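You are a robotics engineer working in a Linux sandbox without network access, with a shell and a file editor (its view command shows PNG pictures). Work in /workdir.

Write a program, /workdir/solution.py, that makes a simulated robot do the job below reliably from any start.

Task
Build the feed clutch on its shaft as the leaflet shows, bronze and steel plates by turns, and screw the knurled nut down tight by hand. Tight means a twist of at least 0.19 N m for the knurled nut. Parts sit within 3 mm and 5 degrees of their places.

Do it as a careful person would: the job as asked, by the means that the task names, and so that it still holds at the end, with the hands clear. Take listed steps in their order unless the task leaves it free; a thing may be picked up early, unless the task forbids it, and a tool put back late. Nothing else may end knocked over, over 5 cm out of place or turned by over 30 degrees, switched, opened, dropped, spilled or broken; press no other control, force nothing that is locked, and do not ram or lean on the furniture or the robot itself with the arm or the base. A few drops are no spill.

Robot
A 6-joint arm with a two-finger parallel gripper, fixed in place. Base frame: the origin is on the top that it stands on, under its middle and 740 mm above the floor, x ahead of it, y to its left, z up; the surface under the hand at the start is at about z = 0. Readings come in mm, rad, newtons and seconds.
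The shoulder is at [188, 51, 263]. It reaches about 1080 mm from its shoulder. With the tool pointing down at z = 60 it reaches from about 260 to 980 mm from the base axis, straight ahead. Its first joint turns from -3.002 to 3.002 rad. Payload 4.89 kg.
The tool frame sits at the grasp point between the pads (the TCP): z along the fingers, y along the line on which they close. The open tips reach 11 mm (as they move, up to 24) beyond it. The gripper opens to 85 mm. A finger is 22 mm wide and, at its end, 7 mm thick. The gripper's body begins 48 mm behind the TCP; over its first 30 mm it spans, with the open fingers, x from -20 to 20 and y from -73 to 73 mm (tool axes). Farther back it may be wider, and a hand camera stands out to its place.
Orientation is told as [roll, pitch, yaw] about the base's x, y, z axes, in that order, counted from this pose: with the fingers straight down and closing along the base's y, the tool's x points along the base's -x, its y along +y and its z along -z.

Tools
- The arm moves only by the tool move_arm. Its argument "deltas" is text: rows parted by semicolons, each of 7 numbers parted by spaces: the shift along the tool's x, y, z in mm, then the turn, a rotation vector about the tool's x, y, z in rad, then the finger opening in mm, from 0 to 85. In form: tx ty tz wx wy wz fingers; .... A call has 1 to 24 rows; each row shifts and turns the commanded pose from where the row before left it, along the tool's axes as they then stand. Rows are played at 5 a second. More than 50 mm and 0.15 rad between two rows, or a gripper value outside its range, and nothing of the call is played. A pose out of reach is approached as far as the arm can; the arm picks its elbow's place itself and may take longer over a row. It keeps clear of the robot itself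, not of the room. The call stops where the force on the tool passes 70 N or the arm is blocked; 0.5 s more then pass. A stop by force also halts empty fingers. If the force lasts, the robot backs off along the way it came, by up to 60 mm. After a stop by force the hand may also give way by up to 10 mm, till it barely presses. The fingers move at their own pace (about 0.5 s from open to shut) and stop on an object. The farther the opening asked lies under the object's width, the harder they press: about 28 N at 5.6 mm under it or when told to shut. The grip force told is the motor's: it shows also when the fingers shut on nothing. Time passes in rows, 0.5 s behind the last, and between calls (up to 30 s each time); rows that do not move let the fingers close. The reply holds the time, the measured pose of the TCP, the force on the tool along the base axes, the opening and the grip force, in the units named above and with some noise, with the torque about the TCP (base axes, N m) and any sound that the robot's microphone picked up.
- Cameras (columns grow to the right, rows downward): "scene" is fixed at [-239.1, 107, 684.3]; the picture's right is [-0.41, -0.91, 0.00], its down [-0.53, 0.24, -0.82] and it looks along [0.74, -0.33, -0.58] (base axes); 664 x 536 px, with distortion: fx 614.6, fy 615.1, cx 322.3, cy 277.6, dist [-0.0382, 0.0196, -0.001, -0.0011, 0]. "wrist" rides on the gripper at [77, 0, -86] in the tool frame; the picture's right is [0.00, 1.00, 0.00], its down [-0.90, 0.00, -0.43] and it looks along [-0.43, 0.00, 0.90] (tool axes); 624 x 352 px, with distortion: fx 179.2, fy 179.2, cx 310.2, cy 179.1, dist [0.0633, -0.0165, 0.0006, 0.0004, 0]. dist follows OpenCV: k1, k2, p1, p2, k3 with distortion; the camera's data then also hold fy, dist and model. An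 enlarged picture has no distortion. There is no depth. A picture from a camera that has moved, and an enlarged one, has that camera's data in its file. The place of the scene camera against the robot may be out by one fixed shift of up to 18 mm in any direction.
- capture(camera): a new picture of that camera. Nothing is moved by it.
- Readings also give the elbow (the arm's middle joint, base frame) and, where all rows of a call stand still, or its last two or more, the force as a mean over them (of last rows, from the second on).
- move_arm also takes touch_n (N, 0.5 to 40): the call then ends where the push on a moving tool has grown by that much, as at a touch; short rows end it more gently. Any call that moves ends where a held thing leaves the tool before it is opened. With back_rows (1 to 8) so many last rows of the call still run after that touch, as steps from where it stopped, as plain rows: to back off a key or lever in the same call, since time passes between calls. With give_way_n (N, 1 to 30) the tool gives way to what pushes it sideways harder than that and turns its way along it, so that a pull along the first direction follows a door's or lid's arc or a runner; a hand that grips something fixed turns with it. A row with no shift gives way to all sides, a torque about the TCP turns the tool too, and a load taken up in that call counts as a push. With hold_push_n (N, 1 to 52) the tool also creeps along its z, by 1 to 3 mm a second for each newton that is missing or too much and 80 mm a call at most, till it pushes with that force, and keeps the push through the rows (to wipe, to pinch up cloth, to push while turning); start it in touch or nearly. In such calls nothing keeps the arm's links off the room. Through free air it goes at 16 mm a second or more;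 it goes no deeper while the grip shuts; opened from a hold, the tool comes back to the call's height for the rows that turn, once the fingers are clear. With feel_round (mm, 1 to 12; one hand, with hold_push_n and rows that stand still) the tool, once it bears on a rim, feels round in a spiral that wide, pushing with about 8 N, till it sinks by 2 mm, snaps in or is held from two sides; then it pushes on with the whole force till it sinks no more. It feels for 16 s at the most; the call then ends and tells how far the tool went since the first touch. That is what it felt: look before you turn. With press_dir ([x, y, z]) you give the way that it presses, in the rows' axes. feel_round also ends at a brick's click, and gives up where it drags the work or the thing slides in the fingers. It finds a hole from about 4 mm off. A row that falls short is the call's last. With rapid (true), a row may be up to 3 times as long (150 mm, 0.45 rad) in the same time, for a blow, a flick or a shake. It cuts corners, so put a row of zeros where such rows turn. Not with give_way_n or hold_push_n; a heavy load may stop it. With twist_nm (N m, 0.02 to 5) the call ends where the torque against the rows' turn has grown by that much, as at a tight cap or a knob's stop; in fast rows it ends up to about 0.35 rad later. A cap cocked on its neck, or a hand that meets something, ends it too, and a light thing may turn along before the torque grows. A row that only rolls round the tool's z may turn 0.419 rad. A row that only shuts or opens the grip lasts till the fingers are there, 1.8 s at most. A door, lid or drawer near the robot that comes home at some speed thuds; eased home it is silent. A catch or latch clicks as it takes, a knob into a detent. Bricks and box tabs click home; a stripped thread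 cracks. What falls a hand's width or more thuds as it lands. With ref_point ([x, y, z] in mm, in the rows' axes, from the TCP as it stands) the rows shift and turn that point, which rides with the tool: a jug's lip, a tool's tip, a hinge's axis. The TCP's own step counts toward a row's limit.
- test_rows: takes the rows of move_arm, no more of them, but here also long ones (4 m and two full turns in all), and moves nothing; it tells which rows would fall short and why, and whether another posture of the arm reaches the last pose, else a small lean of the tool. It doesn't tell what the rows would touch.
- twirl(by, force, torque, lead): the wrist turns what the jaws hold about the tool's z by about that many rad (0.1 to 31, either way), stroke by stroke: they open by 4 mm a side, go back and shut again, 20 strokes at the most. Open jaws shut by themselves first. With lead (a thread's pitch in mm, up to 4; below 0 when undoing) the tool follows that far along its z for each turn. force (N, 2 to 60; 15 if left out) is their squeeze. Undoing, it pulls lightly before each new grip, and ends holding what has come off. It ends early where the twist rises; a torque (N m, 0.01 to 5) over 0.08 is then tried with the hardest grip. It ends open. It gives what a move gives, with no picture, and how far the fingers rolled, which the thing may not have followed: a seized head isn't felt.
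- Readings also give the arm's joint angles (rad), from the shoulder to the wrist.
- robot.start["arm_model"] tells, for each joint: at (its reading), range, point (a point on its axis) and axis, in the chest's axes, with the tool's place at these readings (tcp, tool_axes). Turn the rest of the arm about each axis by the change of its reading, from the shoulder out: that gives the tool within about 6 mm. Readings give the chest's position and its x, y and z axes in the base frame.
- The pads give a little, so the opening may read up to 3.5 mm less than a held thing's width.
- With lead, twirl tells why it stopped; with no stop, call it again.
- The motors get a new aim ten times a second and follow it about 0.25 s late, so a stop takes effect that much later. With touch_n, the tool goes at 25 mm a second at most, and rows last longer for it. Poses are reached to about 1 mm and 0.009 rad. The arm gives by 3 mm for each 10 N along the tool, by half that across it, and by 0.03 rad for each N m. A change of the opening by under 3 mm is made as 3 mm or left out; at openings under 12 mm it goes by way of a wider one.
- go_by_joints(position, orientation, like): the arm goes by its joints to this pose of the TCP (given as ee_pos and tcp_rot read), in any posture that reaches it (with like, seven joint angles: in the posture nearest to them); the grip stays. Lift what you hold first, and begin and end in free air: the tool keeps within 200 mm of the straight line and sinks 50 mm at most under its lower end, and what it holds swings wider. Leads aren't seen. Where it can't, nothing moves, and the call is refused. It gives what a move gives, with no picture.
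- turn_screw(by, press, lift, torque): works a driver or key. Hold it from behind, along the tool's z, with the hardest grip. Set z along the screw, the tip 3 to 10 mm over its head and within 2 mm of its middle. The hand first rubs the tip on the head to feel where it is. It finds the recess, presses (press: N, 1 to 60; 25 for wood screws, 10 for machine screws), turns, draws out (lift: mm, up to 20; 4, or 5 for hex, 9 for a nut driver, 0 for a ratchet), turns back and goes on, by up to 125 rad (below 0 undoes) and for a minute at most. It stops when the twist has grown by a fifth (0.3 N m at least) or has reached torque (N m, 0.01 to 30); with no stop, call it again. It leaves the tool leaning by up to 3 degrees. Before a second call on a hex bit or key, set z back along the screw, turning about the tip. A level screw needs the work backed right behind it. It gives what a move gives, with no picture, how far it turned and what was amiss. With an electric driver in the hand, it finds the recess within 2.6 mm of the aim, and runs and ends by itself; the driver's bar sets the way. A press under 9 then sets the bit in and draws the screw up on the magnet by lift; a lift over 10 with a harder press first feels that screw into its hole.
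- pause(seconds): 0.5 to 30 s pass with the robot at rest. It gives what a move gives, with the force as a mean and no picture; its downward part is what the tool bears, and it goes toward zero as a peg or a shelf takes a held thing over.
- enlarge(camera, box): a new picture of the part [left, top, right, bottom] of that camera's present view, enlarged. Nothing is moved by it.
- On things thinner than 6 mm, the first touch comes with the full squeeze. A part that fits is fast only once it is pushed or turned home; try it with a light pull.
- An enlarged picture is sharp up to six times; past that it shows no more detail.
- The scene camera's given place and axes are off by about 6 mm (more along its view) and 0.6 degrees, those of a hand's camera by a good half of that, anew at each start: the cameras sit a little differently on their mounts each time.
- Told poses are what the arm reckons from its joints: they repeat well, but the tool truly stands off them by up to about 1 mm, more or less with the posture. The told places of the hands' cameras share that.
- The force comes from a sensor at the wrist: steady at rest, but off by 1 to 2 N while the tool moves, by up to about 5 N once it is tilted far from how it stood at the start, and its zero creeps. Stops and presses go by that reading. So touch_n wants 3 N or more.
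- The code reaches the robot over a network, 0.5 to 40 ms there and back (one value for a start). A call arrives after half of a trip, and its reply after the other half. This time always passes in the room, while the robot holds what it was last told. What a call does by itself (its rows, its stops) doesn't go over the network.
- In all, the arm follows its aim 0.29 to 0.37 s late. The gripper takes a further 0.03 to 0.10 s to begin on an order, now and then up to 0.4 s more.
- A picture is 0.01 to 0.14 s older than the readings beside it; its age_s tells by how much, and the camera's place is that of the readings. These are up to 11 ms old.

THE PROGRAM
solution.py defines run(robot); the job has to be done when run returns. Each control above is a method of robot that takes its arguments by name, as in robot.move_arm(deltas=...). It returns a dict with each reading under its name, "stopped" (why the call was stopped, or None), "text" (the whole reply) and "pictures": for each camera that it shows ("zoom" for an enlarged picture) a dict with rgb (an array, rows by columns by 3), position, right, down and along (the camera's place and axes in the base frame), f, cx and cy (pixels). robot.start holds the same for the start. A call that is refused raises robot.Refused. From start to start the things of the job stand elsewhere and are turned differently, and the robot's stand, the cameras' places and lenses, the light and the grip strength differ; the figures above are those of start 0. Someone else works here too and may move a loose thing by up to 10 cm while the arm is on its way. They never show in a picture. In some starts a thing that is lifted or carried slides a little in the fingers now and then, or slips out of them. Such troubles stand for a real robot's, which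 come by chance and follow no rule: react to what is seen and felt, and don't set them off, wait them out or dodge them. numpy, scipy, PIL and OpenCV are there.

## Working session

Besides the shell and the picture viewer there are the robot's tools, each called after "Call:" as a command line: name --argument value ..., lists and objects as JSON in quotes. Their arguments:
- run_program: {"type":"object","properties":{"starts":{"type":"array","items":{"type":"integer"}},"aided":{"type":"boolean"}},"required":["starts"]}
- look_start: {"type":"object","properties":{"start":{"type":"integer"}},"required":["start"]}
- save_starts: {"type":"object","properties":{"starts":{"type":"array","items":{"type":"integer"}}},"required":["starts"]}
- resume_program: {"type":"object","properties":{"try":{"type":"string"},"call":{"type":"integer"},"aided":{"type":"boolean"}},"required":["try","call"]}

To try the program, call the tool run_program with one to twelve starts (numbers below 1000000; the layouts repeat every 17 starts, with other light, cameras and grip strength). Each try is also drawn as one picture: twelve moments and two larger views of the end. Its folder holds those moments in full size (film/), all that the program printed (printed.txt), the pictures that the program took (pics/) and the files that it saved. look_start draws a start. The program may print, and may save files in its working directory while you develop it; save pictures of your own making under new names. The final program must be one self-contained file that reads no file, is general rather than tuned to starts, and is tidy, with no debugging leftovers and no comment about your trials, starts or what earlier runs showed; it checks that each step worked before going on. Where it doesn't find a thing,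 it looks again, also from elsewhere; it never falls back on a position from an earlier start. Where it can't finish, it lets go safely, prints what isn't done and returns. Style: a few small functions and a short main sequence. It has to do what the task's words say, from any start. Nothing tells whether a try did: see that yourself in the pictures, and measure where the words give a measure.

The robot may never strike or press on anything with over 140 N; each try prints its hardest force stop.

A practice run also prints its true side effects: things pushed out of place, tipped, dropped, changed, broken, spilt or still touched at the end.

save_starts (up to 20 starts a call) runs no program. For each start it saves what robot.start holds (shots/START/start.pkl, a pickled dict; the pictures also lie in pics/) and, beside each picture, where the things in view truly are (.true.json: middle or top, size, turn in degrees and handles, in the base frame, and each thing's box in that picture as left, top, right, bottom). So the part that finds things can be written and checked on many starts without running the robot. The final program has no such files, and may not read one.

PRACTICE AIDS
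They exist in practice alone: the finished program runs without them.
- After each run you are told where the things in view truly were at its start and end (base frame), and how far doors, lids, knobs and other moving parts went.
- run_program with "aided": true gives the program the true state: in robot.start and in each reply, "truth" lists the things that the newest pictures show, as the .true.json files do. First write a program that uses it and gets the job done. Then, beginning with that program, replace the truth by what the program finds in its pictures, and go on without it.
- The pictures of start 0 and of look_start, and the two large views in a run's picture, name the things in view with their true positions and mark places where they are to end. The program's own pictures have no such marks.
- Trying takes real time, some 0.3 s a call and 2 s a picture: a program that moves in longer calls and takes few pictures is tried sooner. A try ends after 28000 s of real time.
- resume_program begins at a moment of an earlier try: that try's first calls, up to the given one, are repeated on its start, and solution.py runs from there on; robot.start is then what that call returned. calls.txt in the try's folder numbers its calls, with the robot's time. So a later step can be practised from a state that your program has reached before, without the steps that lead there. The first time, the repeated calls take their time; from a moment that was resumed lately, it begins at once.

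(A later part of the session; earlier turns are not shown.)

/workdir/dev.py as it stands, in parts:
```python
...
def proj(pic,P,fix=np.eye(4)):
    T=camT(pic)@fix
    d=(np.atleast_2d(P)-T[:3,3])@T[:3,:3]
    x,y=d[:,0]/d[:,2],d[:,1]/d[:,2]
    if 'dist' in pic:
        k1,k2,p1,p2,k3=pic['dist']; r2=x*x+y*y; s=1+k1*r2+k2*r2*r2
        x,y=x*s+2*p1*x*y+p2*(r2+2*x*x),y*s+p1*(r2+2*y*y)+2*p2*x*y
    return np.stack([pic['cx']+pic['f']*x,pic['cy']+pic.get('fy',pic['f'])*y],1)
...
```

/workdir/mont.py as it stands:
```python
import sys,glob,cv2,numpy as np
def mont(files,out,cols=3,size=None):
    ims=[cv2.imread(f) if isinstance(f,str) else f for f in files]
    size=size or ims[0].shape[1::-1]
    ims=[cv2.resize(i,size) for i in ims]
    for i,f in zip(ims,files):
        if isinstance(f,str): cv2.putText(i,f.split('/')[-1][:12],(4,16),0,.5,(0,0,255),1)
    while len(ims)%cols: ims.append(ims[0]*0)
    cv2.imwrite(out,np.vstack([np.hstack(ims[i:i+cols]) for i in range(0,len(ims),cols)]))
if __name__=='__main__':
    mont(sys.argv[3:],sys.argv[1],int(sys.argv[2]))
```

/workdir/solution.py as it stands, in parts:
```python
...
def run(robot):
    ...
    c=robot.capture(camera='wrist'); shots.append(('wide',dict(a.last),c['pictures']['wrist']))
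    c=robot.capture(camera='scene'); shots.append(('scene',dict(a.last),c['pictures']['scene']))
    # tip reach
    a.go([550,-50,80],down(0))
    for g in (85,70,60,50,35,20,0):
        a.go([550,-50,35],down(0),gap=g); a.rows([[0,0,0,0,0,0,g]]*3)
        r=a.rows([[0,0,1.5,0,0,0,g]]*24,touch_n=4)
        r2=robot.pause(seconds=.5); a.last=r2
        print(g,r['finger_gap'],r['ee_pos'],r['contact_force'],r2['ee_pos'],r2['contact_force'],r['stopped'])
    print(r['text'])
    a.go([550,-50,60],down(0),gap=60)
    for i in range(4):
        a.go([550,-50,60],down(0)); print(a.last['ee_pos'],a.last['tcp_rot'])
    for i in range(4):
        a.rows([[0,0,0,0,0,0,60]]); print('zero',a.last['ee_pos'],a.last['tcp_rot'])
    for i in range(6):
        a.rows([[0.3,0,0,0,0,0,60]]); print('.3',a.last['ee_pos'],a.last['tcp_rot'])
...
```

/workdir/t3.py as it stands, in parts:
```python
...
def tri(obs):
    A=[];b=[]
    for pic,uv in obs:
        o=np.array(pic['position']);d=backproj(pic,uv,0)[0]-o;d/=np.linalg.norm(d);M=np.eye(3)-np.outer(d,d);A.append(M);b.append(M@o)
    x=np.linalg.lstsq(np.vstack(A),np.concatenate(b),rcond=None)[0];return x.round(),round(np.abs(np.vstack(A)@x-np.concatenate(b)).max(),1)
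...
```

View /workdir/my/a.png

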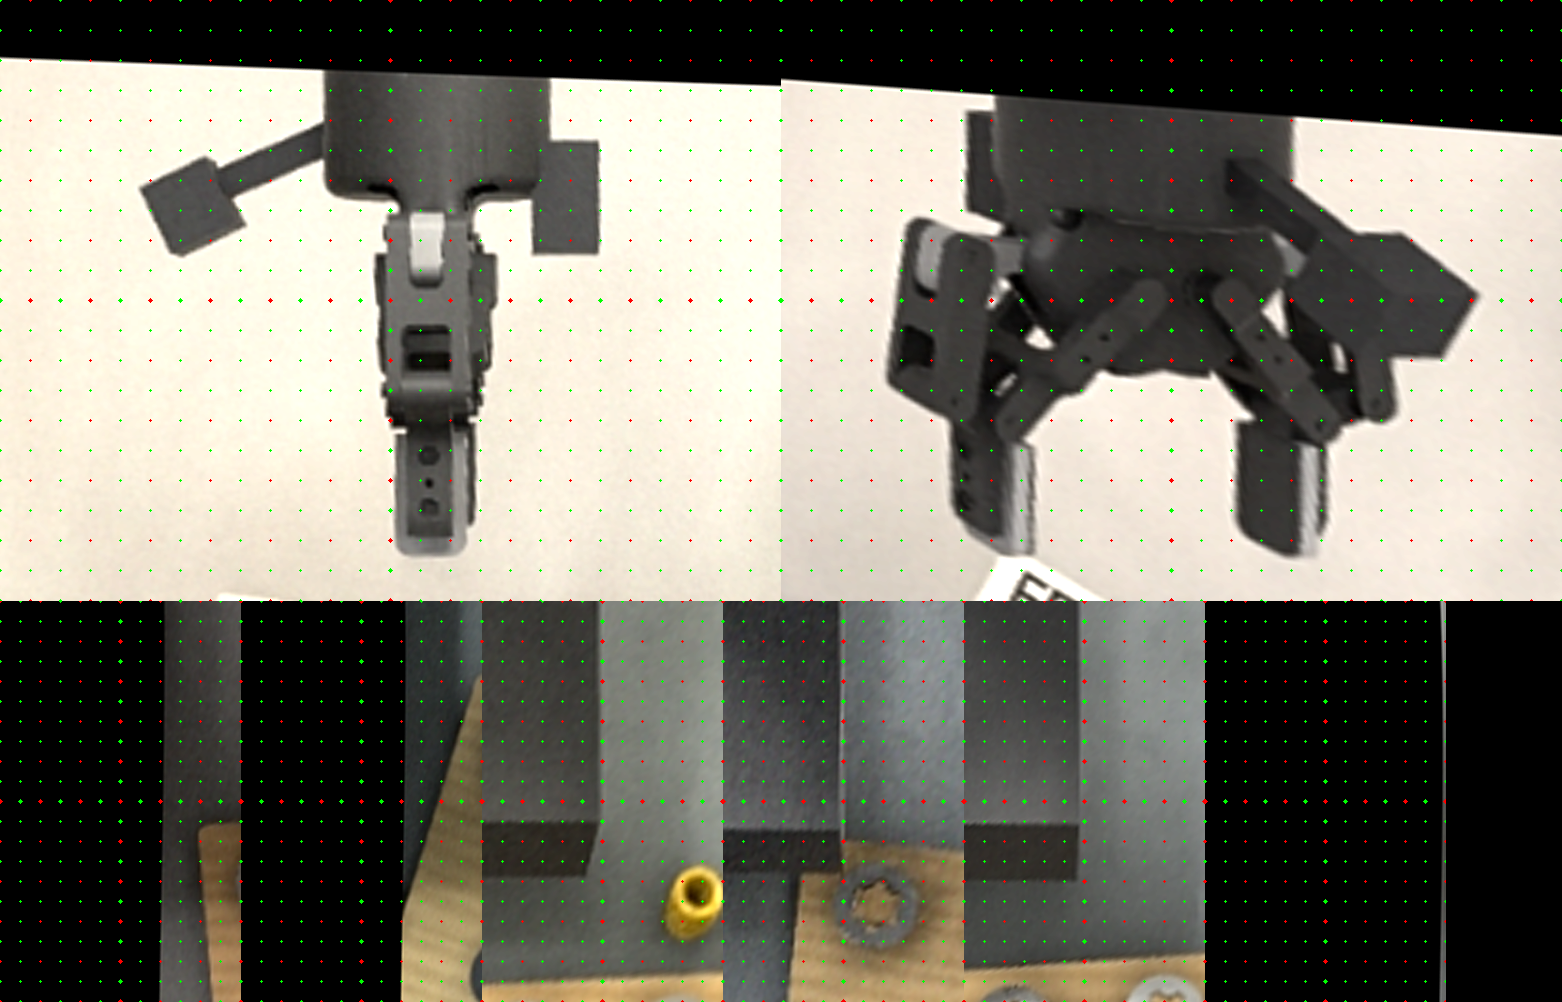

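```bash
mkdir -p /workdir/src; cd /workdir; cat > src/a_geometry.py <<'E'
"""Builds the feed clutch on its shaft and screws the knurled nut down tight.

Every part is found with the wrist camera by fitting its edges, measured again
in the fingers, threaded on the shaft under a force limit and checked on its
seat. Lengths are in mm, angles in rad, poses are 4x4 matrices in the base frame.
"""
from dataclasses import dataclass
from itertools import product

import cv2
import numpy as np
from numpy.linalg import inv, norm
from scipy.optimize import least_squares
from scipy.spatial.transform import Rotation

DEG = np.pi / 180
UP = np.array([0.0, 0.0, 1.0])


class Setback(Exception):
    """A step did not work and may be tried again."""


# ------------------------------------------------------------------ geometry

def pose(place=(0, 0, 0), turn=(0, 0, 0)):
    matrix = np.eye(4)
    matrix[:3, :3] = cv2.Rodrigues(np.array(turn, float))[0]
    matrix[:3, 3] = place
    return matrix


def spin(angle):
    return pose(turn=(0, 0, angle))


def raised(frame, height):
    return pose((0, 0, height)) @ frame


def carry(frame, points):
    return np.asarray(points) @ frame[:3, :3].T + frame[:3, 3]


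def turn_of(frame):
    return Rotation.from_matrix(frame[:3, :3]).as_rotvec()


def tilt_of(frame):
    return np.arccos(np.clip(frame[2, 2], -1, 1))


def yaw_of(frame):
    return np.arctan2(frame[1, 0] - frame[0, 1], frame[0, 0] + frame[1, 1])


def nudged(frame, change):
    """The frame shifted, and turned about its own origin, in the outer axes."""
    return pose(frame[:3, 3] + change[:3], change[3:]) @ pose(-frame[:3, 3]) @ frame


def unit(vectors):
    return vectors / np.maximum(norm(vectors, axis=-1, keepdims=True), 1e-9)


def heading(angle):
    return np.array([np.cos(angle), np.sin(angle), 0.0])


E
cat > src/b_shapes.py <<'E'
# -------------------------------------------------------------------- shapes

def arc(radius, start, end):
    angles = np.linspace(start, end, int(abs(end - start) / (6 * DEG)) + 2)
    return radius * np.stack([np.cos(angles), np.sin(angles)], 1)


def circle(radius):
    return arc(radius, 0, 2 * np.pi)[:-1]


def rotated(outline, angle):
    return outline @ spin(angle)[:2, :2].T


def toothed(radius, tip, width, count):
    half, pitch = np.arcsin(width / 2 / radius), 2 * np.pi / count
    piece = np.vstack([[(tip, -width / 2), (tip, width / 2)], arc(radius, half, pitch - half)])
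    return np.vstack([rotated(piece, i * pitch) for i in range(count)])


def flatted(radius, across):
    half = np.arccos(across / 2 / radius)
    return np.vstack([arc(radius, half, np.pi - half), arc(radius, np.pi + half, 2 * np.pi - half)])


def sector(inner, outer, start, end):
    return np.vstack([arc(outer, start, end), arc(inner, end, start)])


def oblong(length, width, corner):
    middles = [(1, 1), (-1, 1), (-1, -1), (1, -1)] * np.array([length / 2 - corner, width / 2 - corner])
    return np.vstack([m + arc(corner, i * np.pi / 2, (i + 1) * np.pi / 2)[::3] for i, m in enumerate(middles)])


class Shape:
    """A solid made of upright prisms, each given as (foot, top, outline[, hole])."""

    CELL = 0.5

    def __init__(self, *prisms, creases=True):
        self.creases = creases
        self.height = max(prism[1] for prism in prisms)
        self.radius = max(norm(prism[2], axis=1).max() for prism in prisms)
        self.corner = np.array([-self.radius, -self.radius, 0.0]) - 2 * self.CELL
        side = int(2 * self.radius / self.CELL) + 5
        self.solid = np.zeros((side, side, int(self.height / self.CELL) + 5), bool)
        self.walls, tops = [], []
        for foot, top, outline, *hole in prisms:
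            face = np.zeros((side, side), np.uint8)
            loops = [((loop - self.corner[:2]) / self.CELL)[:, ::-1] for loop in (outline, *hole)]
            cv2.fillPoly(face, [np.int32(loop * 16) for loop in loops], 1, shift=4)
            core = cv2.erode(face, np.ones((3, 3))) > 0
            self.solid[core, int(foot / self.CELL) + 3:int(top / self.CELL) + 2] = True
            cells = np.argwhere(cv2.erode(face, np.ones((5, 5)))[::4, ::4]) * 4 * self.CELL
            tops.append(np.c_[cells + self.corner[:2], np.full(len(cells), top)])
            self.walls += [(foot, top, *self._spread(loop)) for loop in (outline, *(h[::-1] for h in hole))]
        self.tops = np.vstack(tops)

    @staticmethod
    def _spread(loop):
        """Evenly spaced points round a loop, and the outward normal at each."""
        closed = np.vstack([loop, loop[:1]])
        sides = np.diff(closed, axis=0)
        run = np.r_[0, np.cumsum(norm(sides, axis=1))]
        count = int(np.clip(run[-1] / 1.3, 30, 140))
        at = (np.arange(count) + 0.5) * run[-1] / count
        points = np.stack([np.interp(at, run, closed[:, i]) for i in (0, 1)], 1)
        return points, unit(sides[np.searchsorted(run, at) - 1]) @ [[0, -1], [1, 0]]

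    def contains(self, points):
        cells = np.clip((points - self.corner) / self.CELL + 0.5, 0, np.array(self.solid.shape) - 1).astype(int)
        return self.solid[cells[..., 0], cells[..., 1], cells[..., 2]]

    def edges(self, eye):
        """Points on the edges that face an eye in the shape's frame, and their directions."""
        points, along = [], []
        for foot, top, xy, normal in self.walls:
            facing = ((eye[:2] - xy) * normal).sum(1) > 0
            tangent = np.c_[-normal[:, 1], normal[:, 0], np.zeros(len(xy))]
            for z, open_face in ((top, eye[2] > top), (foot, eye[2] < foot)):
                shown = (facing | open_face) if self.creases else (facing != open_face)
                points.append(np.c_[xy[shown], np.full(shown.sum(), z)])
                along.append(tangent[shown])
            flanks = np.where(facing[:, None], xy, np.roll(xy, 1, 0))[facing != np.roll(facing, 1)]
            for flank, z in product(flanks, np.arange(foot + 2, top - 1, 2.0)):
                points.append([[*flank, z]])
                along.append([UP])
        return np.vstack(points), np.vstack(along)


DOUBLE_D = flatted(8.3, 13.7)
RING = Shape((0, 4, circle(17), circle(8.4)))
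DRUM = Shape((0, 10, circle(29), circle(8.3)),
             *[(foot, top, rotated(wall, i * np.pi / 2)) for i in range(4) for foot, top, wall in
               [(10, 44.5, sector(26, 30.6, 20 * DEG, 70 * DEG)), (44.5, 47, sector(28.4, 30.6, 24 * DEG, 66 * DEG))]])
HUB = Shape((0, 3, circle(25)), (3, 37.5, toothed(12, 15, 5, 6), DOUBLE_D), (37.5, 42, circle(12), DOUBLE_D))
BRONZE = Shape((0, 4, toothed(25, 30.5, 15, 4), circle(15.8)))
STEEL = Shape((0, 3, circle(25), toothed(12.5, 15.8, 6.4, 6)))
PRESSURE = Shape((0, 10.5, circle(24.6), circle(8.3)), (10.5, 13, circle(22), circle(8.3)))
SPRING = Shape((1.6, 21.4, circle(15.7), circle(9.7)), creases=False)
COLLAR = Shape((0, 5, circle(17), circle(6.4)))
NUT = Shape((0, 14, circle(17.8), circle(6)))
STAND = Shape((0, 10, oblong(120, 84, 6)), (10, 26, circle(22)), (26, 29, circle(10)), (29, 32, circle(12)),
              *[(10, 12, circle(7.2) + xy) for xy in product((-48, 48), (-30, 30))],
              (32, 112, flatted(8, 13)), (112, 130.5, circle(5.6)), (130.5, 134, circle(4.9)))


E
cat > src/c_vision.py <<'E'
# -------------------------------------------------------------------- vision

CAMERA = pose((77, 0, -86), (0, -25.5 * DEG, 0)) @ spin(np.pi / 2)
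SIGHT_STEPS = np.r_[0.9:8:0.9, 8:60:2.0, 60:130:5.0]


class View:
    """An undistorted picture. `blockers` tell which points lie in things that may hide others."""

    def __init__(self, picture, mount_error=np.eye(4), blockers=()):
        axes = np.stack([picture["right"], picture["down"], picture["along"]], 1)
        self.told = pose(picture["position"], Rotation.from_matrix(axes).as_rotvec())
        self.camera = self.told @ mount_error
        self.focal, self.centre = picture["f"], np.array([picture["cx"], picture["cy"]])
        self.rgb = np.float32(picture["rgb"])
        self.size = np.array(self.rgb.shape[1::-1])
        self.blockers = list(blockers)
        smooth = np.log(cv2.GaussianBlur(self.rgb, (0, 0), 1.1) + 16)
        self.slopes = [cv2.Sobel(smooth, -1, *order, scale=1 / 8) for order in ((1, 0), (0, 1))]
        self.faint = max(0.02, 4 * np.median(norm(self.slopes[0], axis=2)))
        self.directional = None

    def project(self, points, camera=None):
        local = carry(inv(self.camera if camera is None else camera), points)
        return self.centre + self.focal * local[..., :2] / np.maximum(local[..., 2:], 1e-3)

    def pixels_per_mm(self, point):
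        return self.focal / carry(inv(self.camera), point)[2]

    @staticmethod
    def sample(image, pixels):
        return cv2.remap(image, np.float32(pixels), None, cv2.INTER_LINEAR)

    def shows(self, shape, frame, points):
        """Which of the shape's points are in the picture with nothing in front of them."""
        eye = carry(inv(frame), self.camera[:3, 3])
        rays = points[:, None] + SIGHT_STEPS[:, None] * unit(eye - points)[:, None]
        hidden = shape.contains(rays)
        for blocker in self.blockers:
            hidden |= blocker(carry(frame, rays))
        pixels = self.project(carry(frame, points))
        return ~hidden.any(1) & ((pixels > 4) & (pixels < self.size - 5)).all(1)

    def outline(self, shape, frame):
        """The shape's visible edge points, their pixels and their normals in the picture."""
        points, along = shape.edges(carry(inv(frame), self.camera[:3, 3]))
        pixels = self.project(carry(frame, points))
        step = self.project(carry(frame, points + along)) - pixels
        keep = self.shows(shape, frame, points) & (norm(step, axis=1) > 0.25 * self.pixels_per_mm(frame[:3, 3]))
        return points[keep], pixels[keep], unit(step[keep]) @ [[0, -1], [1, 0]]

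    def contrast(self, slope_x, slope_y, normal_x, normal_y):
        across = norm(slope_x * normal_x + slope_y * normal_y, axis=-1)
        return np.maximum(across - norm(slope_x * normal_y - slope_y * normal_x, axis=-1), 0)

    def match(self, shape, frame, reach):
        """For each edge point the nearest clear edge within `reach` mm: point, pixel, normal, weight."""
        points, pixels, normals = self.outline(shape, frame)
        if len(points) < 10:
            return points, pixels, normals, np.zeros(len(points))
        span = max(2.0, reach * self.pixels_per_mm(frame[:3, 3]))
        offsets = np.linspace(-span, span, 2 * int(2 * span) + 1)
        line = pixels[:, None] + offsets[:, None] * normals[:, None]
        power = self.contrast(*(self.sample(s, line) for s in self.slopes), *normals.T[:, :, None, None])
        before, middle, after = power[:, :-2], power[:, 1:-1], power[:, 2:]
        weight = (middle > before) * (middle >= after) * middle ** 2 / (middle ** 2 + self.faint ** 2)
        best = np.arange(len(points)), (weight * np.sqrt(middle) * np.exp(-(offsets[1:-1] / span) ** 2)).argmax(1)
        vertex = (after - before)[best] / np.maximum(2 * (2 * middle - before - after)[best], 1e-9)
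        shift = offsets[1:-1][best[1]] + np.clip(vertex, -1, 1) * (offsets[1] - offsets[0])
        return points, pixels + shift[:, None] * normals, normals, weight[best]

    def slide(self, shape, frame, reach):
        """Shifts the shape across the picture to where its edges fit best: (score, frame)."""
        if self.directional is None:
            powers = [self.contrast(*self.slopes, *np.float32(heading(i * np.pi / 8)[:2])) for i in range(8)]
            powers = [cv2.dilate(p ** 2 / (p ** 2 + np.float32(self.faint) ** 2), np.ones((3, 3))) for p in powers]
            self.directional = np.stack([cv2.GaussianBlur(p, (0, 0), 1.6) for p in powers])
        _, pixels, normals = self.outline(shape, frame)
        if len(pixels) < 20:
            return 0.0, frame
        every = len(pixels) // 130 + 1
        bins = np.int32(np.round(np.arctan2(normals[::every, 1], normals[::every, 0]) * 8 / np.pi)) % 8
        scale = self.pixels_per_mm(frame[:3, 3])
        steps = np.arange(-int(reach * scale / 3), int(reach * scale / 3) + 1) * 3
        columns, rows = (np.clip(np.int32(np.round(pixels[::every, i]))[:, None] + steps, 0, self.size[i] - 1)
                         for i in (0, 1))
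        scores = self.directional[bins[:, None, None], rows[:, :, None], columns[:, None, :]].mean(0)
        row, column = np.unravel_index(scores.argmax(), scores.shape)
        target = self.project(frame[:3, 3]) + (steps[column], steps[row])
        ray = self.camera[:3, :3] @ np.r_[(target - self.centre) / self.focal, 1]
        moved = frame.copy()
        moved[:3, 3] = self.camera[:3, 3] + ray * (frame[2, 3] - self.camera[2, 3]) / ray[2]
        return scores.max(), moved

    def misfit(self, matches, frame, camera=None):
        """Distances in pixels between the projected edge points and the edges matched to them."""
        points, pixels, normals, _ = matches
        return ((self.project(carry(frame, points), camera) - pixels) * normals).sum(1)


def refine(shape, frame, views, slack, reaches=(2.0, 1.2, 0.7, 0.5)):
    """Fits the shape's pose to the edges in the views: (share of edges that fit, frame).

    `slack` holds how far each of the three shifts and turns is expected to be off.
    """
    start, change, slack = frame, np.zeros(6), np.asarray(slack, float)
    probes = np.diag([0.01] * 3 + [0.0005] * 3)
    for reach in reaches:
        matches = [view.match(shape, frame, reach) for view in views]
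        weight = np.concatenate([m[3] for m in matches])
        if len(weight) < 20:
            return 0.0, start
        scales = [view.pixels_per_mm(frame[:3, 3]) for view in views]

        def misses(trial):
            return np.concatenate([v.misfit(m, nudged(start, trial)) / s for v, m, s in zip(views, matches, scales)])

        miss = misses(change)
        slope = np.stack([(misses(change + probe) - miss) / probe.sum() for probe in probes], 1)
        step = np.zeros(6)
        for _ in range(6):
            trust = weight / (1 + ((miss + slope @ step) / (0.35 * reach)) ** 2) ** 2 / reach ** 2
            step = -np.linalg.solve(slope.T * trust @ slope + np.diag(slack ** -2),
                                    slope.T * trust @ miss + change / slack ** 2)
        change = change + step
        frame = nudged(start, change)
    return float(np.mean(weight * np.exp(-((miss + slope @ step) / 0.5) ** 2))), frame


def search(shape, guesses, views, reach, slack, keep=4):
    """The best fit that can be reached from any of the guessed poses."""
    slid = sorted((views[0].slide(shape, guess, reach) for guess in guesses), key=lambda fit: -fit[0])
    return max((refine(shape, frame, views, slack) for _, frame in slid[:keep]), key=lambda fit: fit[0])


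E
cat > devtools.py <<'E'
import sys,glob,pickle,json,time,importlib.util,numpy as np,cv2
np.set_printoptions(suppress=True,precision=2,linewidth=170)
src=''.join(open(f).read() for f in sorted(glob.glob('/workdir/src/[a-y]_*.py')))
open('/workdir/my/core.py','w').write(src); sys.path.insert(0,'/workdir/my')
from core import *
from mont import mont
def overlay(view,shape,frame,gain=1.0,text='',up=1):
    im=np.clip(view.rgb[:,:,::-1]*gain,0,255).astype(np.uint8).copy()
    if up!=1: im=cv2.resize(im,None,fx=up,fy=up,interpolation=cv2.INTER_CUBIC)
    _,px,_=view.outline(shape,frame)
    for u in px:
        u=(u+.5)*up-.5
        cv2.circle(im,(int(u[0]*16),int(u[1]*16)),14,(0,255,0),-1,cv2.LINE_AA,4)
    cv2.putText(im,text,(4,im.shape[0]-8),0,.55,(0,0,255),2)
    return im
def desc(f): return '%s yaw %.1f tilt %.1f'%(f[:3,3].round(2),yaw_of(f)/DEG,tilt_of(f)/DEG)
E
cat > t5.py <<'E'
from devtools import *
S=pickle.load(open('runs/005_start12/shots.pkl','rb'));F=np.load('my/F.npy')
V={}
for s in S:
    if 'dist' not in s[2]: V.setdefault(s[0],[]).append(View(s[2],F))
print((inv(pose(S[0][1]['ee_pos'])@np.diag([-1,1,-1,1]))@V['base'][0].told).round(3),CAMERA.round(3))
ims=[]
free=[9,9,9,.2,.2,.3]
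for n,sh,P,sym in (('hub',HUB,[619,-352,0],2),('drum',DRUM,[613,-187,0],4),('bronze',BRONZE,[756,-190,24],4),('steel',STEEL,[387,-196,24],6),('collar',COLLAR,[368,-375,24],0),('press',PRESSURE,[208,-329,14],0),('ring',RING,[955,-352,24],0),('nut',NUT,[307,-410,0],0),('spring',SPRING,[208,-407,0],0),('base',STAND,[569,-275,0],2)):
    t=time.time()
    g=[pose(np.add(P,[4,-5,0]))@spin(a) for a in (np.arange(0,2*np.pi/sym,10*DEG) if sym else [0])]
    if n in('nut','spring'):
        g=[pose(np.add(P,[4,-5,18]),heading(d)*tl*DEG)@pose((0,0,-sh.height/2)) for tl in (20,35,50) for d in np.arange(12)*30*DEG]
    vs=V[n][:2]
    s1,f1=search(sh,g,vs[:1],12,free)
    s,f=search(sh,g,vs,12,free)
    print(n,'%.2f'%s1,desc(f1),'| %.2f'%s,desc(f),carry(f,[0,0,sh.height/2]),round(time.time()-t,2),vs[0].faint)
    ims+=[overlay(v,sh,f,2 if n in('drum','nut','press') else 1.2) for v in vs]
mont(ims[:4]+ims[10:12]+ims[13:],'my/a.png',3)
E
python3 t5.py
```

```text
[[  0.    -0.9   -0.43  77.1 ]
 [  1.     0.     0.    -0.3 ]
 [ -0.    -0.43   0.9  -84.7 ]
 [  0.     0.     0.     1.  ]] [[  0.    -0.9   -0.43  77.  ]
 [  1.     0.     0.     0.  ]
 [  0.    -0.43   0.9  -86.  ]
 [  0.     0.     0.     1.  ]]
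hub 0.79 [ 618.09 -352.61    2.64] yaw 72.6 tilt 0.2 | 0.53 [ 617.88 -352.41    0.51] yaw 72.7 tilt 0.5 [ 618.02 -352.55   21.51] 0.25 0.03189322
drum 0.51 [ 612.48 -187.83    4.18] yaw 51.6 tilt 0.5 | 0.34 [ 612.59 -187.61    0.58] yaw 52.0 tilt 0.8 [ 612.41 -187.35   24.08] 0.29 0.03677465
bronze 0.68 [ 755.15 -189.91   26.35] yaw 5.1 tilt 1.4 | 0.62 [ 755.09 -190.11   24.03] yaw 4.9 tilt 2.0 [ 755.13 -190.06   26.03] 0.16 0.02998048
steel 0.80 [ 386.3  -196.15   26.06] yaw 11.0 tilt 4.9 | 0.76 [ 386.28 -196.12   24.11] yaw 11.7 tilt 0.8 [ 386.26 -196.1    25.61] 0.15 0.029138893
collar 0.74 [ 367.32 -375.54   26.1 ] yaw 0.9 tilt 3.9 | 0.68 [ 367.1  -375.41   23.57] yaw -3.0 tilt 1.1 [ 367.08 -375.36   26.07] 0.08 0.03287255
press 0.65 [ 207.04 -329.81   15.27] yaw -1.5 tilt 1.3 | 0.61 [ 206.95 -330.19   13.08] yaw 2.2 tilt 0.6 [ 206.89 -330.15   19.58] 0.09 0.034328975
ring 0.70 [ 957.56 -352.81   20.64] yaw -2.4 tilt 1.5 | 0.70 [ 957.56 -352.81   20.64] yaw -2.4 tilt 1.5 [ 957.51 -352.8    22.64] 0.08 0.0306345
nut 0.62 [ 306.98 -404.74   10.04] yaw -3.8 tilt 51.4 | 0.60 [ 307.19 -404.51   13.11] yaw -2.0 tilt 50.4 [ 306.67 -409.88   17.57] 0.19 0.029202659
spring 0.57 [ 204.52 -411.      6.41] yaw 5.7 tilt 20.3 | 0.52 [ 206.67 -401.09    8.38] yaw 0.3 tilt 35.0 [ 206.27 -407.22   17.14] 0.18 0.03225107
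base 0.69 [ 569.23 -275.58    2.8 ] yaw 0.0 tilt 0.2 | 0.59 [ 569.29 -275.54    2.57] yaw 0.0 tilt 0.5 [ 568.71 -275.71   69.57] 0.33 0.03760806
```

View /workdir/my/a.png

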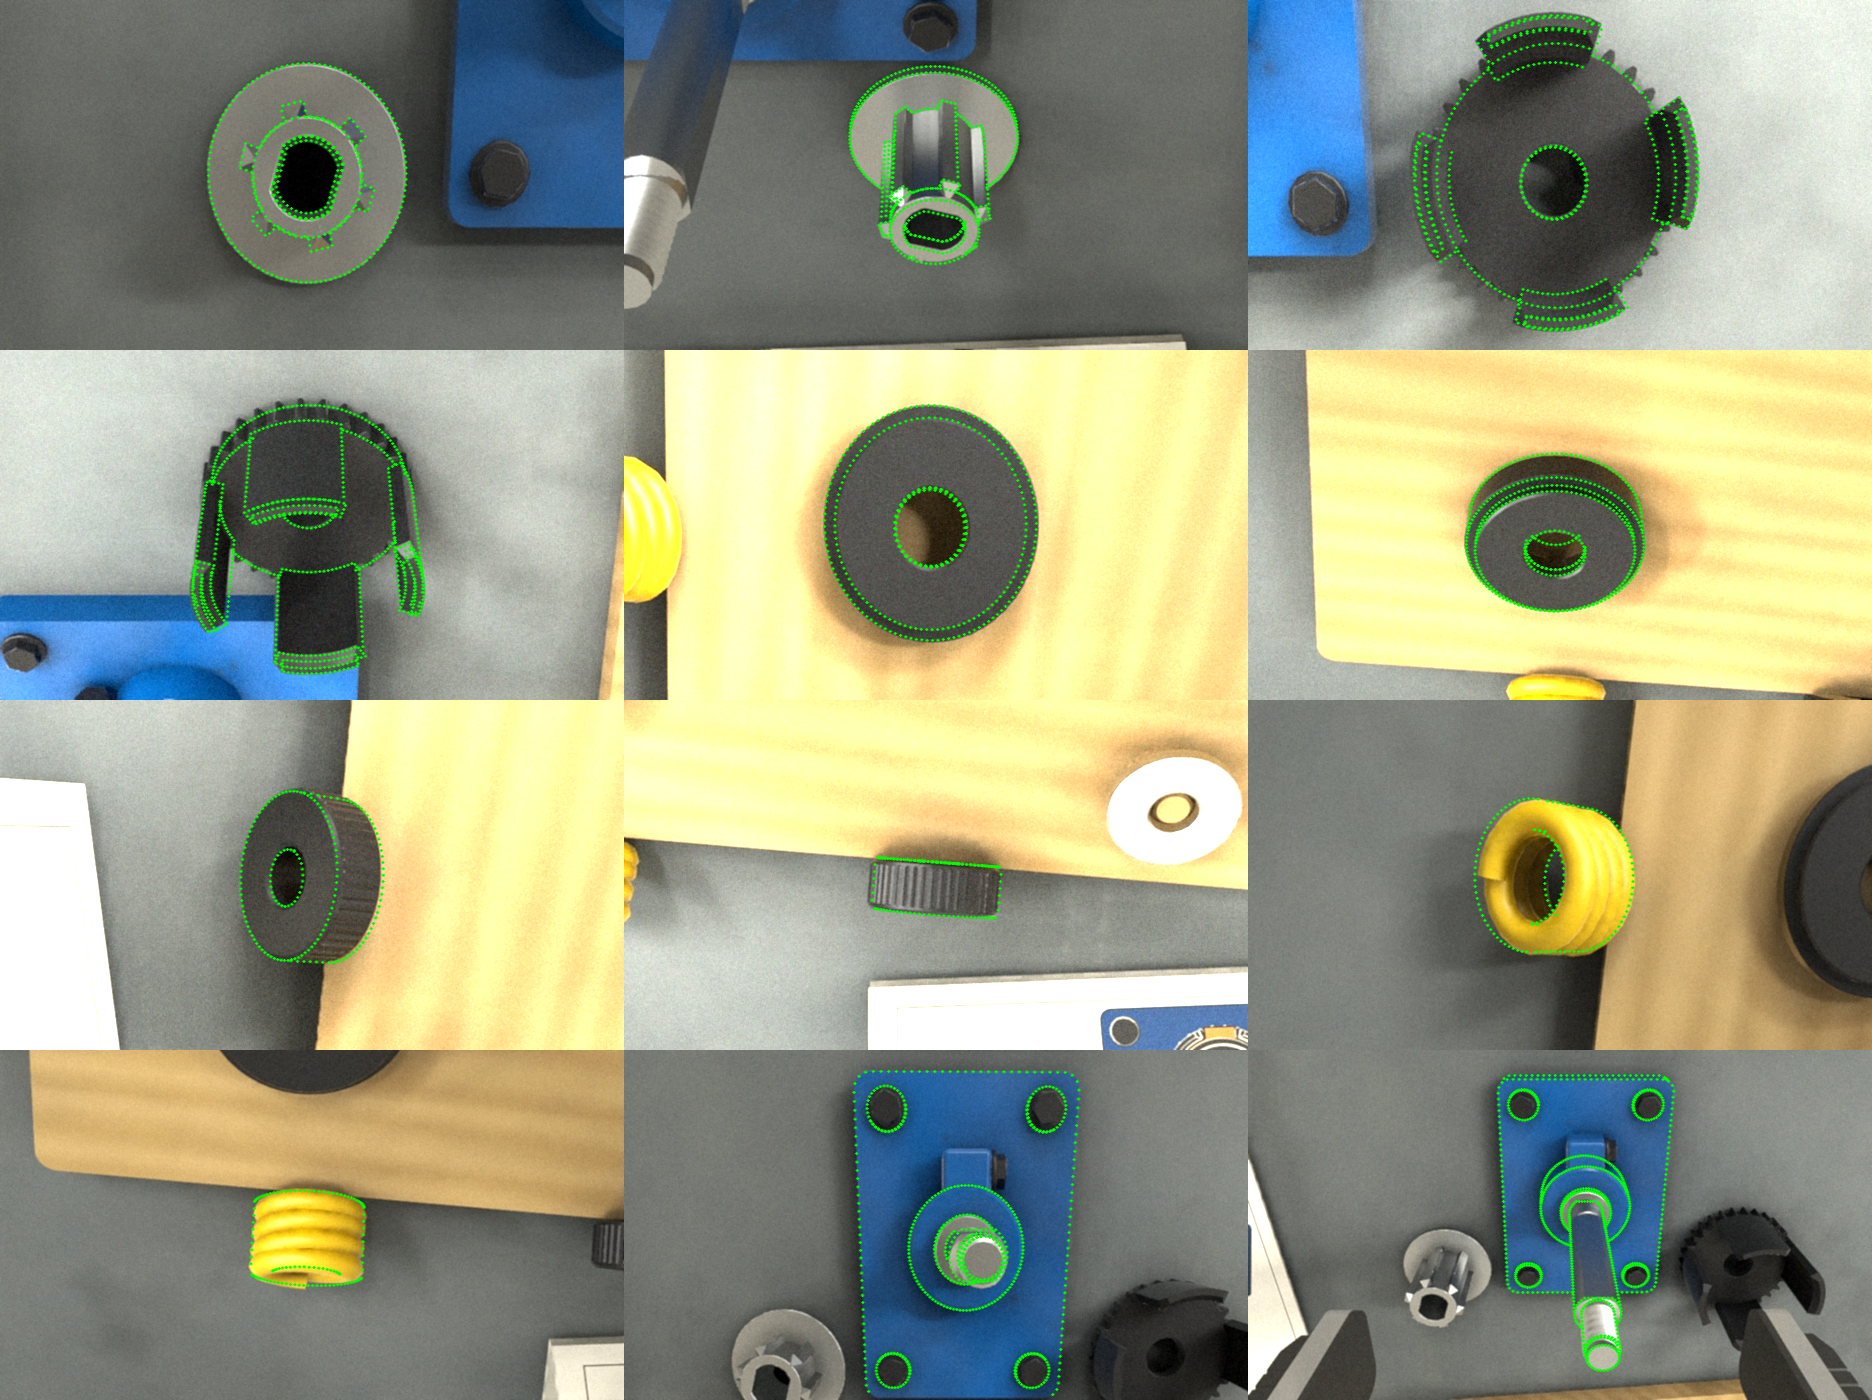

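```bash
cd /workdir; python3 - <<'E'
s=open('src/b_shapes.py').read()
s=s.replace("""        self.tops = np.vstack(tops)
""","""        self.tops = np.vstack(tops)
        self.ends = [(self._wall_ends(xy, normal, top + 1), self._wall_ends(xy, normal, foot - 1))
                     for foot, top, xy, normal in self.walls]
""")
s=s.replace("""    def contains(self, points):""","""    def _wall_ends(self, xy, normal, z):
        \"\"\"Where a wall does not simply go on as the wall of the prism at height z.\"\"\"
        within, beyond = (self.contains(np.c_[xy + d * normal, np.full(len(xy), z)]) for d in (-1.3, 0.6))
        return ~within | beyond

    def contains(self, points):""")
s=s.replace("""        for foot, top, xy, normal in self.walls:
            facing""","""        for (foot, top, xy, normal), ends in zip(self.walls, self.ends):
            facing""")
s=s.replace("""            for z, open_face in ((top, eye[2] > top), (foot, eye[2] < foot)):
                shown = (facing | open_face) if self.creases else (facing != open_face)""","""            for z, open_face, real in zip((top, foot), (eye[2] > top, eye[2] < foot), ends):
                shown = real & ((facing | open_face) if self.creases else (facing != open_face))""")
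s=s.replace("Shape((0, 10, oblong(120, 84, 6)), (10, 26,","Shape((0, 12, oblong(120, 84, 6)), (12, 26,").replace("[(10, 12, circle(7.2)","[(12, 13.5, circle(7.2)")
open('src/b_shapes.py','w').write(s)
E
cat > src/d_arm.py <<'E'
# ------------------------------------------------------ the arm and its room

AXIS = np.array([60.0, 0.0, 0.0])
SHOULDER_Z, UPPER_ARM, FOREARM = 263.0, 425.0, 392.0
WRIST_ASIDE, WRIST_LINK, TOOL_LENGTH = 134.0, 100.0, 242.0
TOOL_DOWN = pose(turn=(0, np.pi, 0))


def tip_reach(opening):
    """How far the fingertips stand beyond the TCP."""
    return np.interp(opening, (0, 20, 35, 50, 60, 70, 85), (23.9, 24.2, 23.1, 20.9, 18.9, 16.4, 11.1))


def hand_balls(opening):
    """Balls (x, y, z, radius in the tool frame) that fill out fingers, gripper, camera and flange."""
    pad, tip = opening / 2, tip_reach(opening)
    half = [(x, pad + 3.5, tip - 3.5, 3.5) for x in (-8, 0, 8)]
    half += [(x, pad + 6, tip - back, 6) for x in (-5.5, 5.5) for back in (12, 22, 32)]
    half += [(x, pad + out, tip - 50, 12) for x in (-7, 7) for out in (8, 21)]
    half += [(0, 0.6 * pad + 34, -62, 17), (0, 48, -84, 18), (0, 20, -70, 21), (0, 22, -110, 18),
             (-47, 12, -90, 16), (-47, 12, -108, 16), (82, 9, -92, 19)]
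    middle = [(x, 0, -59, 11) for x in (-9, 0, 9)] + [(-21, 0, -110, 18), (21, 0, -110, 18), (52, 0, -110, 10)]
    middle += [(0, 0, z, 45) for z in (-140, -175, -210, -245, -265)]
    return np.vstack([half, np.multiply(half, (1, -1, 1, 1)), middle])


def in_fingers(tool, opening):
    """A test for points that lie in the fingers or in the gripper's body."""
    def test(points):
        x, y, z = np.moveaxis(np.abs(carry(inv(tool), points) - (0, 0, tip_reach(opening) - 200)), -1, 0)
        fingers = (y > opening / 2 - 1) & (y < opening / 2 + 16) & (x < 12.5) & (z < 201)
        return fingers | (y < 75) & (x < 21) & (z < 162) & ((y > opening / 2 - 8) | (z < 135))
    return test


def wrist_axes(places, z_axes):
    """For tool places and directions: the wrist's middle, and the arm's forward, side and wrist-link axes."""
    wrist = places - TOOL_LENGTH * z_axes
    x, y, _ = (wrist - AXIS).T
    bearing = np.arctan2(y, x) - np.arcsin(np.minimum(WRIST_ASIDE / np.hypot(x, y), 1))
    forward = np.stack([np.cos(bearing), np.sin(bearing), 0 * bearing], 1)
    side = np.cross(UP, forward)
    return wrist, forward, side, unit(np.cross(z_axes, side))


def roll_of(tools):
    """The angle of the last joint at these tool poses."""
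    link = wrist_axes(tools[:, :3, 3], tools[:, :3, 2])[3]
    x_axes = tools[:, :3, 0]
    return np.arctan2((x_axes * np.cross(link, tools[:, :3, 2])).sum(1), -(x_axes * link).sum(1))


def tools_at(places, z_axes, rolls):
    link = wrist_axes(places, z_axes)[3]
    x_axes = np.sin(rolls)[:, None] * np.cross(link, z_axes) - np.cos(rolls)[:, None] * link
    tools = np.tile(np.eye(4), (len(places), 1, 1))
    tools[:, :3] = np.stack([x_axes, np.cross(z_axes, x_axes), z_axes, places], 2)
    return tools


def posture(tools):
    """For tool poses: how far within reach each is, and balls that fill out wrist and forearm."""
    wrist, forward, side, link = wrist_axes(tools[:, :3, 3], tools[:, :3, 2])
    knee = wrist - WRIST_LINK * link
    out, up = ((knee - AXIS) * forward).sum(1), knee[:, 2] - SHOULDER_Z
    span = np.hypot(out, up)
    spare = np.minimum.reduce([UPPER_ARM + FOREARM - 4 - span, span - 155, out - 110,
                               200 * (3.0 - np.abs(roll_of(tools))), 200 * (0.85 - np.abs(side[:, None] @ tools[:, :3, 2:3]).ravel())])
    lift = np.arctan2(up, out) + np.arccos(np.clip((span ** 2 + UPPER_ARM ** 2 - FOREARM ** 2) / (2 * span * UPPER_ARM), -1, 1))
    elbow = AXIS + SHOULDER_Z * UP + UPPER_ARM * (np.cos(lift)[:, None] * forward + np.sin(lift)[:, None] * UP)
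    end = knee - WRIST_ASIDE * side
    centres = [wrist - d * link for d in (50, 100, 125)] + [knee - d * side for d in (50, 90, 134, 160)]
    centres += [end + share * (elbow - end) for share in (0.12, 0.25, 0.4, 0.55, 0.7)]
    centres = np.stack(centres, 1)
    return spare, np.concatenate([centres, np.full(centres.shape[:2] + (1,), 46.0)], 2)


@dataclass
class Block:
    """An obstacle: a box about its frame's origin, its upright corners rounded by `rounding`."""
    frame: np.ndarray
    half: tuple
    rounding: float = 0.0
    margin: float = 0.0

    def distance(self, points):
        over = np.abs(carry(inv(self.frame), points)) - self.half
        level = norm(np.maximum(over[..., :2], 0), axis=-1) + np.minimum(over[..., :2].max(-1), 0) - self.rounding
        both = np.stack([level, over[..., 2]], -1)
        return norm(np.maximum(both, 0), axis=-1) + np.minimum(both.max(-1), 0) - self.margin

    def contains(self, points):
        return self.distance(points) < -self.margin


def post(frame, radius, height, margin=0.0):
    return Block(frame @ pose((0, 0, height / 2)), (0, 0, height / 2), radius, margin)


TABLE = Block(pose((0, 0, -500)), (3000, 3000, 500))
ROBOT_FOOT = [Block(pose((-50, -50, 85)), (200, 162, 16), margin=4), post(pose(AXIS), 80, 330)]


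def clearance(tools, balls, blocks):
    """For each tool pose the least gap between the blocks and the arm with these balls on its tool."""
    spare, arm = posture(tools)
    centres = np.einsum("nij,kj->nki", tools[:, :3, :3], balls[:, :3]) + tools[:, None, :3, 3]
    centres = np.concatenate([centres, arm[..., :3]], 1)
    radii = np.r_[balls[:, 3], arm[0, :, 3]]
    gaps = np.min([(block.distance(centres) - radii).min(1) for block in blocks], 0)
    return np.where(spare < 0, spare - 100, gaps)


def straight(start, goal, step=45.0):
    """Poses along a straight line, the goal included."""
    shift, turn = goal[:3, 3] - start[:3, 3], turn_of(goal @ inv(start))
    count = int(max(norm(shift) / step, norm(turn) / 0.14)) + 1
    return [nudged(start, np.r_[shift, turn] * (i + 1) / count) for i in range(count)]


def swing(start, goal):
    """Poses along a curve round the robot that keeps the last joint within its range."""
    ends = np.stack([start, goal])
    x, y, z = (ends[:, :3, 3] - AXIS).T
    states = np.c_[np.hypot(x, y), np.arctan2(y, x), z, roll_of(ends), ends[:, :3, 2]]
    for count in range(1, 200):
        radius, bearing, z, roll, *z_axes = np.linspace(*states, count + 1).T
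        places = AXIS + np.stack([radius * np.cos(bearing), radius * np.sin(bearing), z], 1)
        tools = tools_at(places, unit(np.stack(z_axes, 1)), roll)
        steps = inv(tools[:-1]) @ tools[1:]
        turns = Rotation.from_matrix(steps[:, :3, :3]).magnitude()
        if norm(steps[:, :3, 3], axis=1).max() < 47 and turns.max() < 0.142:
            return list(tools[1:])
    raise Setback("there is no smooth way between two poses")


def overhead(tool, height):
    """The pose above this one, drawn back into reach where need be."""
    outward = unit((tool[:3, 3] - AXIS) * (1, 1, 0))
    places = np.array([(*tool[:2, 3], max(height, tool[2, 3])) + d * outward
                       for d in sorted(range(-300, 200, 15), key=abs)])
    tools = tools_at(places, np.tile(tool[:3, 2], (len(places), 1)), np.repeat(roll_of(tool[None]), len(places)))
    return tools[np.argmax(posture(tools)[0] > 3)]


class Arm:
    """Moves the tool by poses and keeps the latest readings."""

    def __init__(self, robot):
        self.robot = robot
        self.opening = 85.0
        self.mount_error = np.eye(4)
        self.note(robot.start)
        self.aim = self.tool

    def note(self, reply):
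        self.reply = reply
        self.tool = pose(reply["ee_pos"], Rotation.from_euler("xyz", reply["tcp_rot"]).as_rotvec()) @ TOOL_DOWN
        self.gap = reply["finger_gap"]

    def play(self, tools, **options):
        """Goes through the poses; tells whether it got to the end without a stop."""
        for first in range(0, len(tools), 24):
            rows = []
            for tool in tools[first:first + 24]:
                step, self.aim = inv(self.aim) @ tool, tool
                rows.append(" ".join(f"{v:.5f}" for v in (*step[:3, 3], *turn_of(step), self.opening)))
            self.note(self.robot.move_arm(deltas="; ".join(rows), **options))
            if self.reply["stopped"] or norm((self.tool - self.aim)[:3, 3]) > 6:
                self.aim = self.tool
                return False
        return True

    def line(self, goal, step=45.0, **options):
        return self.play(straight(self.aim, goal, step), **options)

    def settle(self, goal, within=0.45):
        """Takes out what is left of the arm's error at a goal in free air."""
        for _ in range(3):
            if norm((self.tool - goal)[:2, 3]) < within and abs((self.tool - goal)[2, 3]) < 2 * within:
                break
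            self.aim = nudged(self.aim, np.r_[0.8 * (self.tool - self.aim)[:3, 3], 0, 0, 0])
            self.line(goal)

    def grip(self, opening):
        self.opening = float(np.clip(opening, 0, 85))
        self.play([self.aim])

    def route(self, goal, balls, blocks):
        """Poses that lead to the goal with room to spare, or None."""
        ends = clearance(np.stack([self.aim, goal]), balls, blocks)
        for height in (0, 120, 190, 260, 340, 420):
            corners = [self.aim, overhead(self.aim, height), overhead(goal, height), goal]
            legs = [swing(a, b) for a, b in zip(corners, corners[1:]) if not np.allclose(a, b, atol=0.01)]
            tools = [tool for leg in legs for tool in leg + leg[-1:]][:-1] or [goal]
            fine = np.array([t for a, b in zip([self.aim] + tools, tools) for t in straight(a, b, 16)])
            away = [norm(fine[:, :3, 3] - end[:3, 3], axis=1) for end in (self.aim, goal)]
            wanted = np.minimum.reduce([np.full(len(fine), 22.0)] + [e - 2 + 0.1 * a for e, a in zip(ends, away)])
            if (clearance(fine, balls, blocks) > wanted).all():
                return tools
        return None

    def picture(self, box, blockers=()):
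        zoom = self.robot.enlarge(camera="wrist", box=[int(round(v)) for v in box])["pictures"]["zoom"]
        return View(zoom, self.mount_error, [in_fingers(self.tool, self.gap), *blockers])

    def close_up(self, point, radius, blockers=()):
        """An enlarged picture of the ball with this radius about the point."""
        lens = self.robot.start["pictures"]["wrist"]
        rows, columns = lens["rgb"].shape[:2]
        x, y, z = carry(inv(self.tool @ CAMERA), point)
        half = np.clip(lens["f"] * radius * norm((x, y, z)) / z ** 2, rows / 12, rows / 2) * np.array([columns / rows, 1])
        middle = np.clip((lens["cx"] + lens["f"] * x / z, lens["cy"] + lens["f"] * y / z), half, (columns, rows) - half)
        return self.picture(np.r_[middle - half, middle + half], blockers)


E
cat > t6.py <<'E'
from devtools import *
import dev
for i in range(17):
    s=pickle.load(open(f'shots/{i}/start.pkl','rb'))
    a=Arm(type('R',(),{'start':s}))
    if i<2: print(roll_of(a.tool[None]),s['joint angles'],posture(a.tool[None])[0])
    ims=[]
    for c in ('scene','wrist'):
        p=s['pictures'][c]; g=cv2.GaussianBlur(p['rgb'],(0,0),1).astype(float)
        T=json.load(open(f'shots/{i}/pics/000_{c}.true.json'))['things']
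        def col(P):
            u=dev.proj(p,P).round().astype(int); u=u[(u>0).all(1)&(u[:,0]<g.shape[1])&(u[:,1]<g.shape[0])]
            return np.median(g[u[:,1],u[:,0]],0) if len(u) else np.zeros(3)
        B=np.array([t['centre'] for t in T if 'plate' in t['name']],float)
        if len(B)==0: continue
        w=col(np.vstack([B+[a,b,-12] for a in(-42,42) for b in(-42,42)]))
        t=col(np.array([[x,-50,0] for x in range(300,900,20)],float))
        print(i,c,'wood',w,(np.log(w[0]/w[1]).round(2),np.log(w[1]/w[2]).round(2)),'table',t,(np.log(t[0]/t[1]).round(2),np.log(t[1]/t[2]).round(2)))
E
python3 t6.py 2>/dev/null | sed 's/np.float64//g'
```

```text
[-1.19] [-1.19, 0.063, 0.0, 1.599, 1.66, 1.571, -1.189] [170.]
0 scene wood [93.  75.5 60.5] ((0.21), (0.22)) table [167.  169.5 179.5] ((-0.01), (-0.06))
0 wrist wood [106.  82.  58.] ((0.26), (0.35)) table [74.  72.5 71. ] ((0.02), (0.02))
[-1.18] [-1.178, 0.117, 0.0, 1.649, 1.766, 1.569, -1.178] [170.]
1 scene wood [123.5 107.   75.5] ((0.14), (0.35)) table [86.5 95.  99. ] ((-0.09), (-0.04))
1 wrist wood [112.  93.  66.] ((0.19), (0.34)) table [82.  86.5 87. ] ((-0.05), (-0.01))
2 scene wood [140. 124.  88.] ((0.12), (0.34)) table [ 94. 103. 106.] ((-0.09), (-0.03))
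2 wrist wood [87. 84. 66.] ((0.04), (0.24)) table [78.5 85.  88. ] ((-0.08), (-0.03))
3 scene wood [156.  122.   80.5] ((0.25), (0.42)) table [105.5 107.  101. ] ((-0.01), (0.06))
3 wrist wood [138.5 111.5  73.5] ((0.22), (0.42)) table [97. 99. 96.] ((-0.02), (0.03))
4 scene wood [104.   93.5  67.5] ((0.11), (0.33)) table [181.  190.  193.5] ((-0.05), (-0.02))
4 wrist wood [96. 84. 61.] ((0.13), (0.32)) table [71.  78.  79.5] ((-0.09), (-0.02))
5 scene wood [122.5  98.   73. ] ((0.22), (0.29)) table [103. 103.  96.] ((0.0), (0.07))
5 wrist wood [149.  120.5  85. ] ((0.21), (0.35)) table [102.  104.5  99.5] ((-0.02), (0.05))
6 scene wood [146.5 114.   75. ] ((0.25), (0.42)) table [94. 92. 88.] ((0.02), (0.04))
6 wrist wood [128.5 102.   70.5] ((0.23), (0.37)) table [89.  87.5 84.5] ((0.02), (0.03))
7 scene wood [127.5 100.   65.5] ((0.24), (0.42)) table [93.5 95.  91. ] ((-0.02), (0.04))
7 wrist wood [114.5  91.5  59. ] ((0.22), (0.44)) table [85. 85. 80.] ((0.0), (0.06))
8 scene wood [136.5 109.   76.5] ((0.22), (0.35)) table [88. 91. 93.] ((-0.03), (-0.02))
8 wrist wood [110.   92.5  71. ] ((0.17), (0.26)) table [77.5 79.5 82. ] ((-0.03), (-0.03))
9 scene wood [134. 106.  74.] ((0.23), (0.36)) table [91.  93.5 91.5] ((-0.03), (0.02))
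9 wrist wood [130.5 109.5  81.5] ((0.18), (0.3)) table [94.  98.  97.5] ((-0.04), (0.01))
10 scene wood [137.  108.5  77. ] ((0.23), (0.34)) table [97.  97.5 94.5] ((-0.01), (0.03))
10 wrist wood [150.5 120.   87. ] ((0.23), (0.32)) table [109.  111.  108.5] ((-0.02), (0.02))
11 scene wood [111.   95.5  64.5] ((0.15), (0.39)) table [76.5 82.5 80.5] ((-0.08), (0.02))
11 wrist wood [123.5  96.5  61.5] ((0.25), (0.45)) table [94. 92. 84.] ((0.02), (0.09))
12 scene wood [165.  133.5  84.5] ((0.21), (0.46)) table [102.  103.5  98. ] ((-0.01), (0.05))
12 wrist wood [89.  85.5 66.5] ((0.04), (0.25)) table [92.  95.  90.5] ((-0.03), (0.05))
13 scene wood [132.5 111.5  78. ] ((0.17), (0.36)) table [ 93.5  99.5 102.5] ((-0.06), (-0.03))
13 wrist wood [136.  114.   82.5] ((0.18), (0.32)) table [101. 106. 109.] ((-0.05), (-0.03))
14 scene wood [118.  95.  63.] ((0.22), (0.41)) table [82.  84.  81.5] ((-0.02), (0.03))
14 wrist wood [148.5 121.   83. ] ((0.2), (0.38)) table [104.  108.  107.5] ((-0.04), (0.0))
15 scene wood [90.  87.  65.5] ((0.03), (0.28)) table [122. 106.  89.] ((0.14), (0.17))
15 wrist wood [151.  131.5  92. ] ((0.14), (0.36)) table [100.5 104.   96. ] ((-0.03), (0.08))
16 scene wood [154. 124.  85.] ((0.22), (0.38)) table [108. 110. 108.] ((-0.02), (0.02))
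16 wrist wood [139.5 106.5  68.5] ((0.27), (0.44)) table [93. 91. 85.] ((0.02), (0.07))
```

```bash
cd /workdir; cat > build.sh <<'E'
#!/bin/bash
# build.sh main.py -> solution.py
cd /workdir; cat src/[a-y]_*.py "$@" > solution.py; python3 -m py_compile solution.py
E
chmod +x build.sh; cat > m_survey.py <<'E'
import pickle
def run(robot):
    arm=Arm(robot); log=[]
    orig=robot.enlarge
    def enl(cam,box,tag):
        z=orig(camera=cam,box=box)['pictures']['zoom']; log.append((tag,z,arm.tool.copy())); return z
    enl('scene',[0,0,664,536],'scene'); enl('wrist',[0,0,624,352],'wrist0')
    T={}
    for t in robot.start['truth']: T.setdefault(t['name'],[]).append(t['centre'])
    A=np.mean(T['lugged bronze plate'],0); B=np.mean(T['splined steel plate'],0)
    blocks=[TABLE]+ROBOT_FOOT
    def over(P,z,roll):
        g=overhead(tools_at(np.array([[P[0],P[1],z]]),-UP[None],np.array([roll]))[0],z)
        r=arm.route(g,hand_balls(85),blocks)
        ok=arm.play(r); 
        if not ok: print(arm.reply['stopped'])
    C=(A+B)/2
    over(C,420,0); enl('wrist',[0,0,624,352],'over')
    over(C,420,np.pi/2); enl('wrist',[0,0,624,352],'over')
    for P in (A,C,B):
        over(P+[0,-45,0],330,0); enl('wrist',[128,0,492,205],'survey')
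    pickle.dump(log,open('log.pkl','wb'))
E
./build.sh m_survey.py
```

```text
(no output)
```

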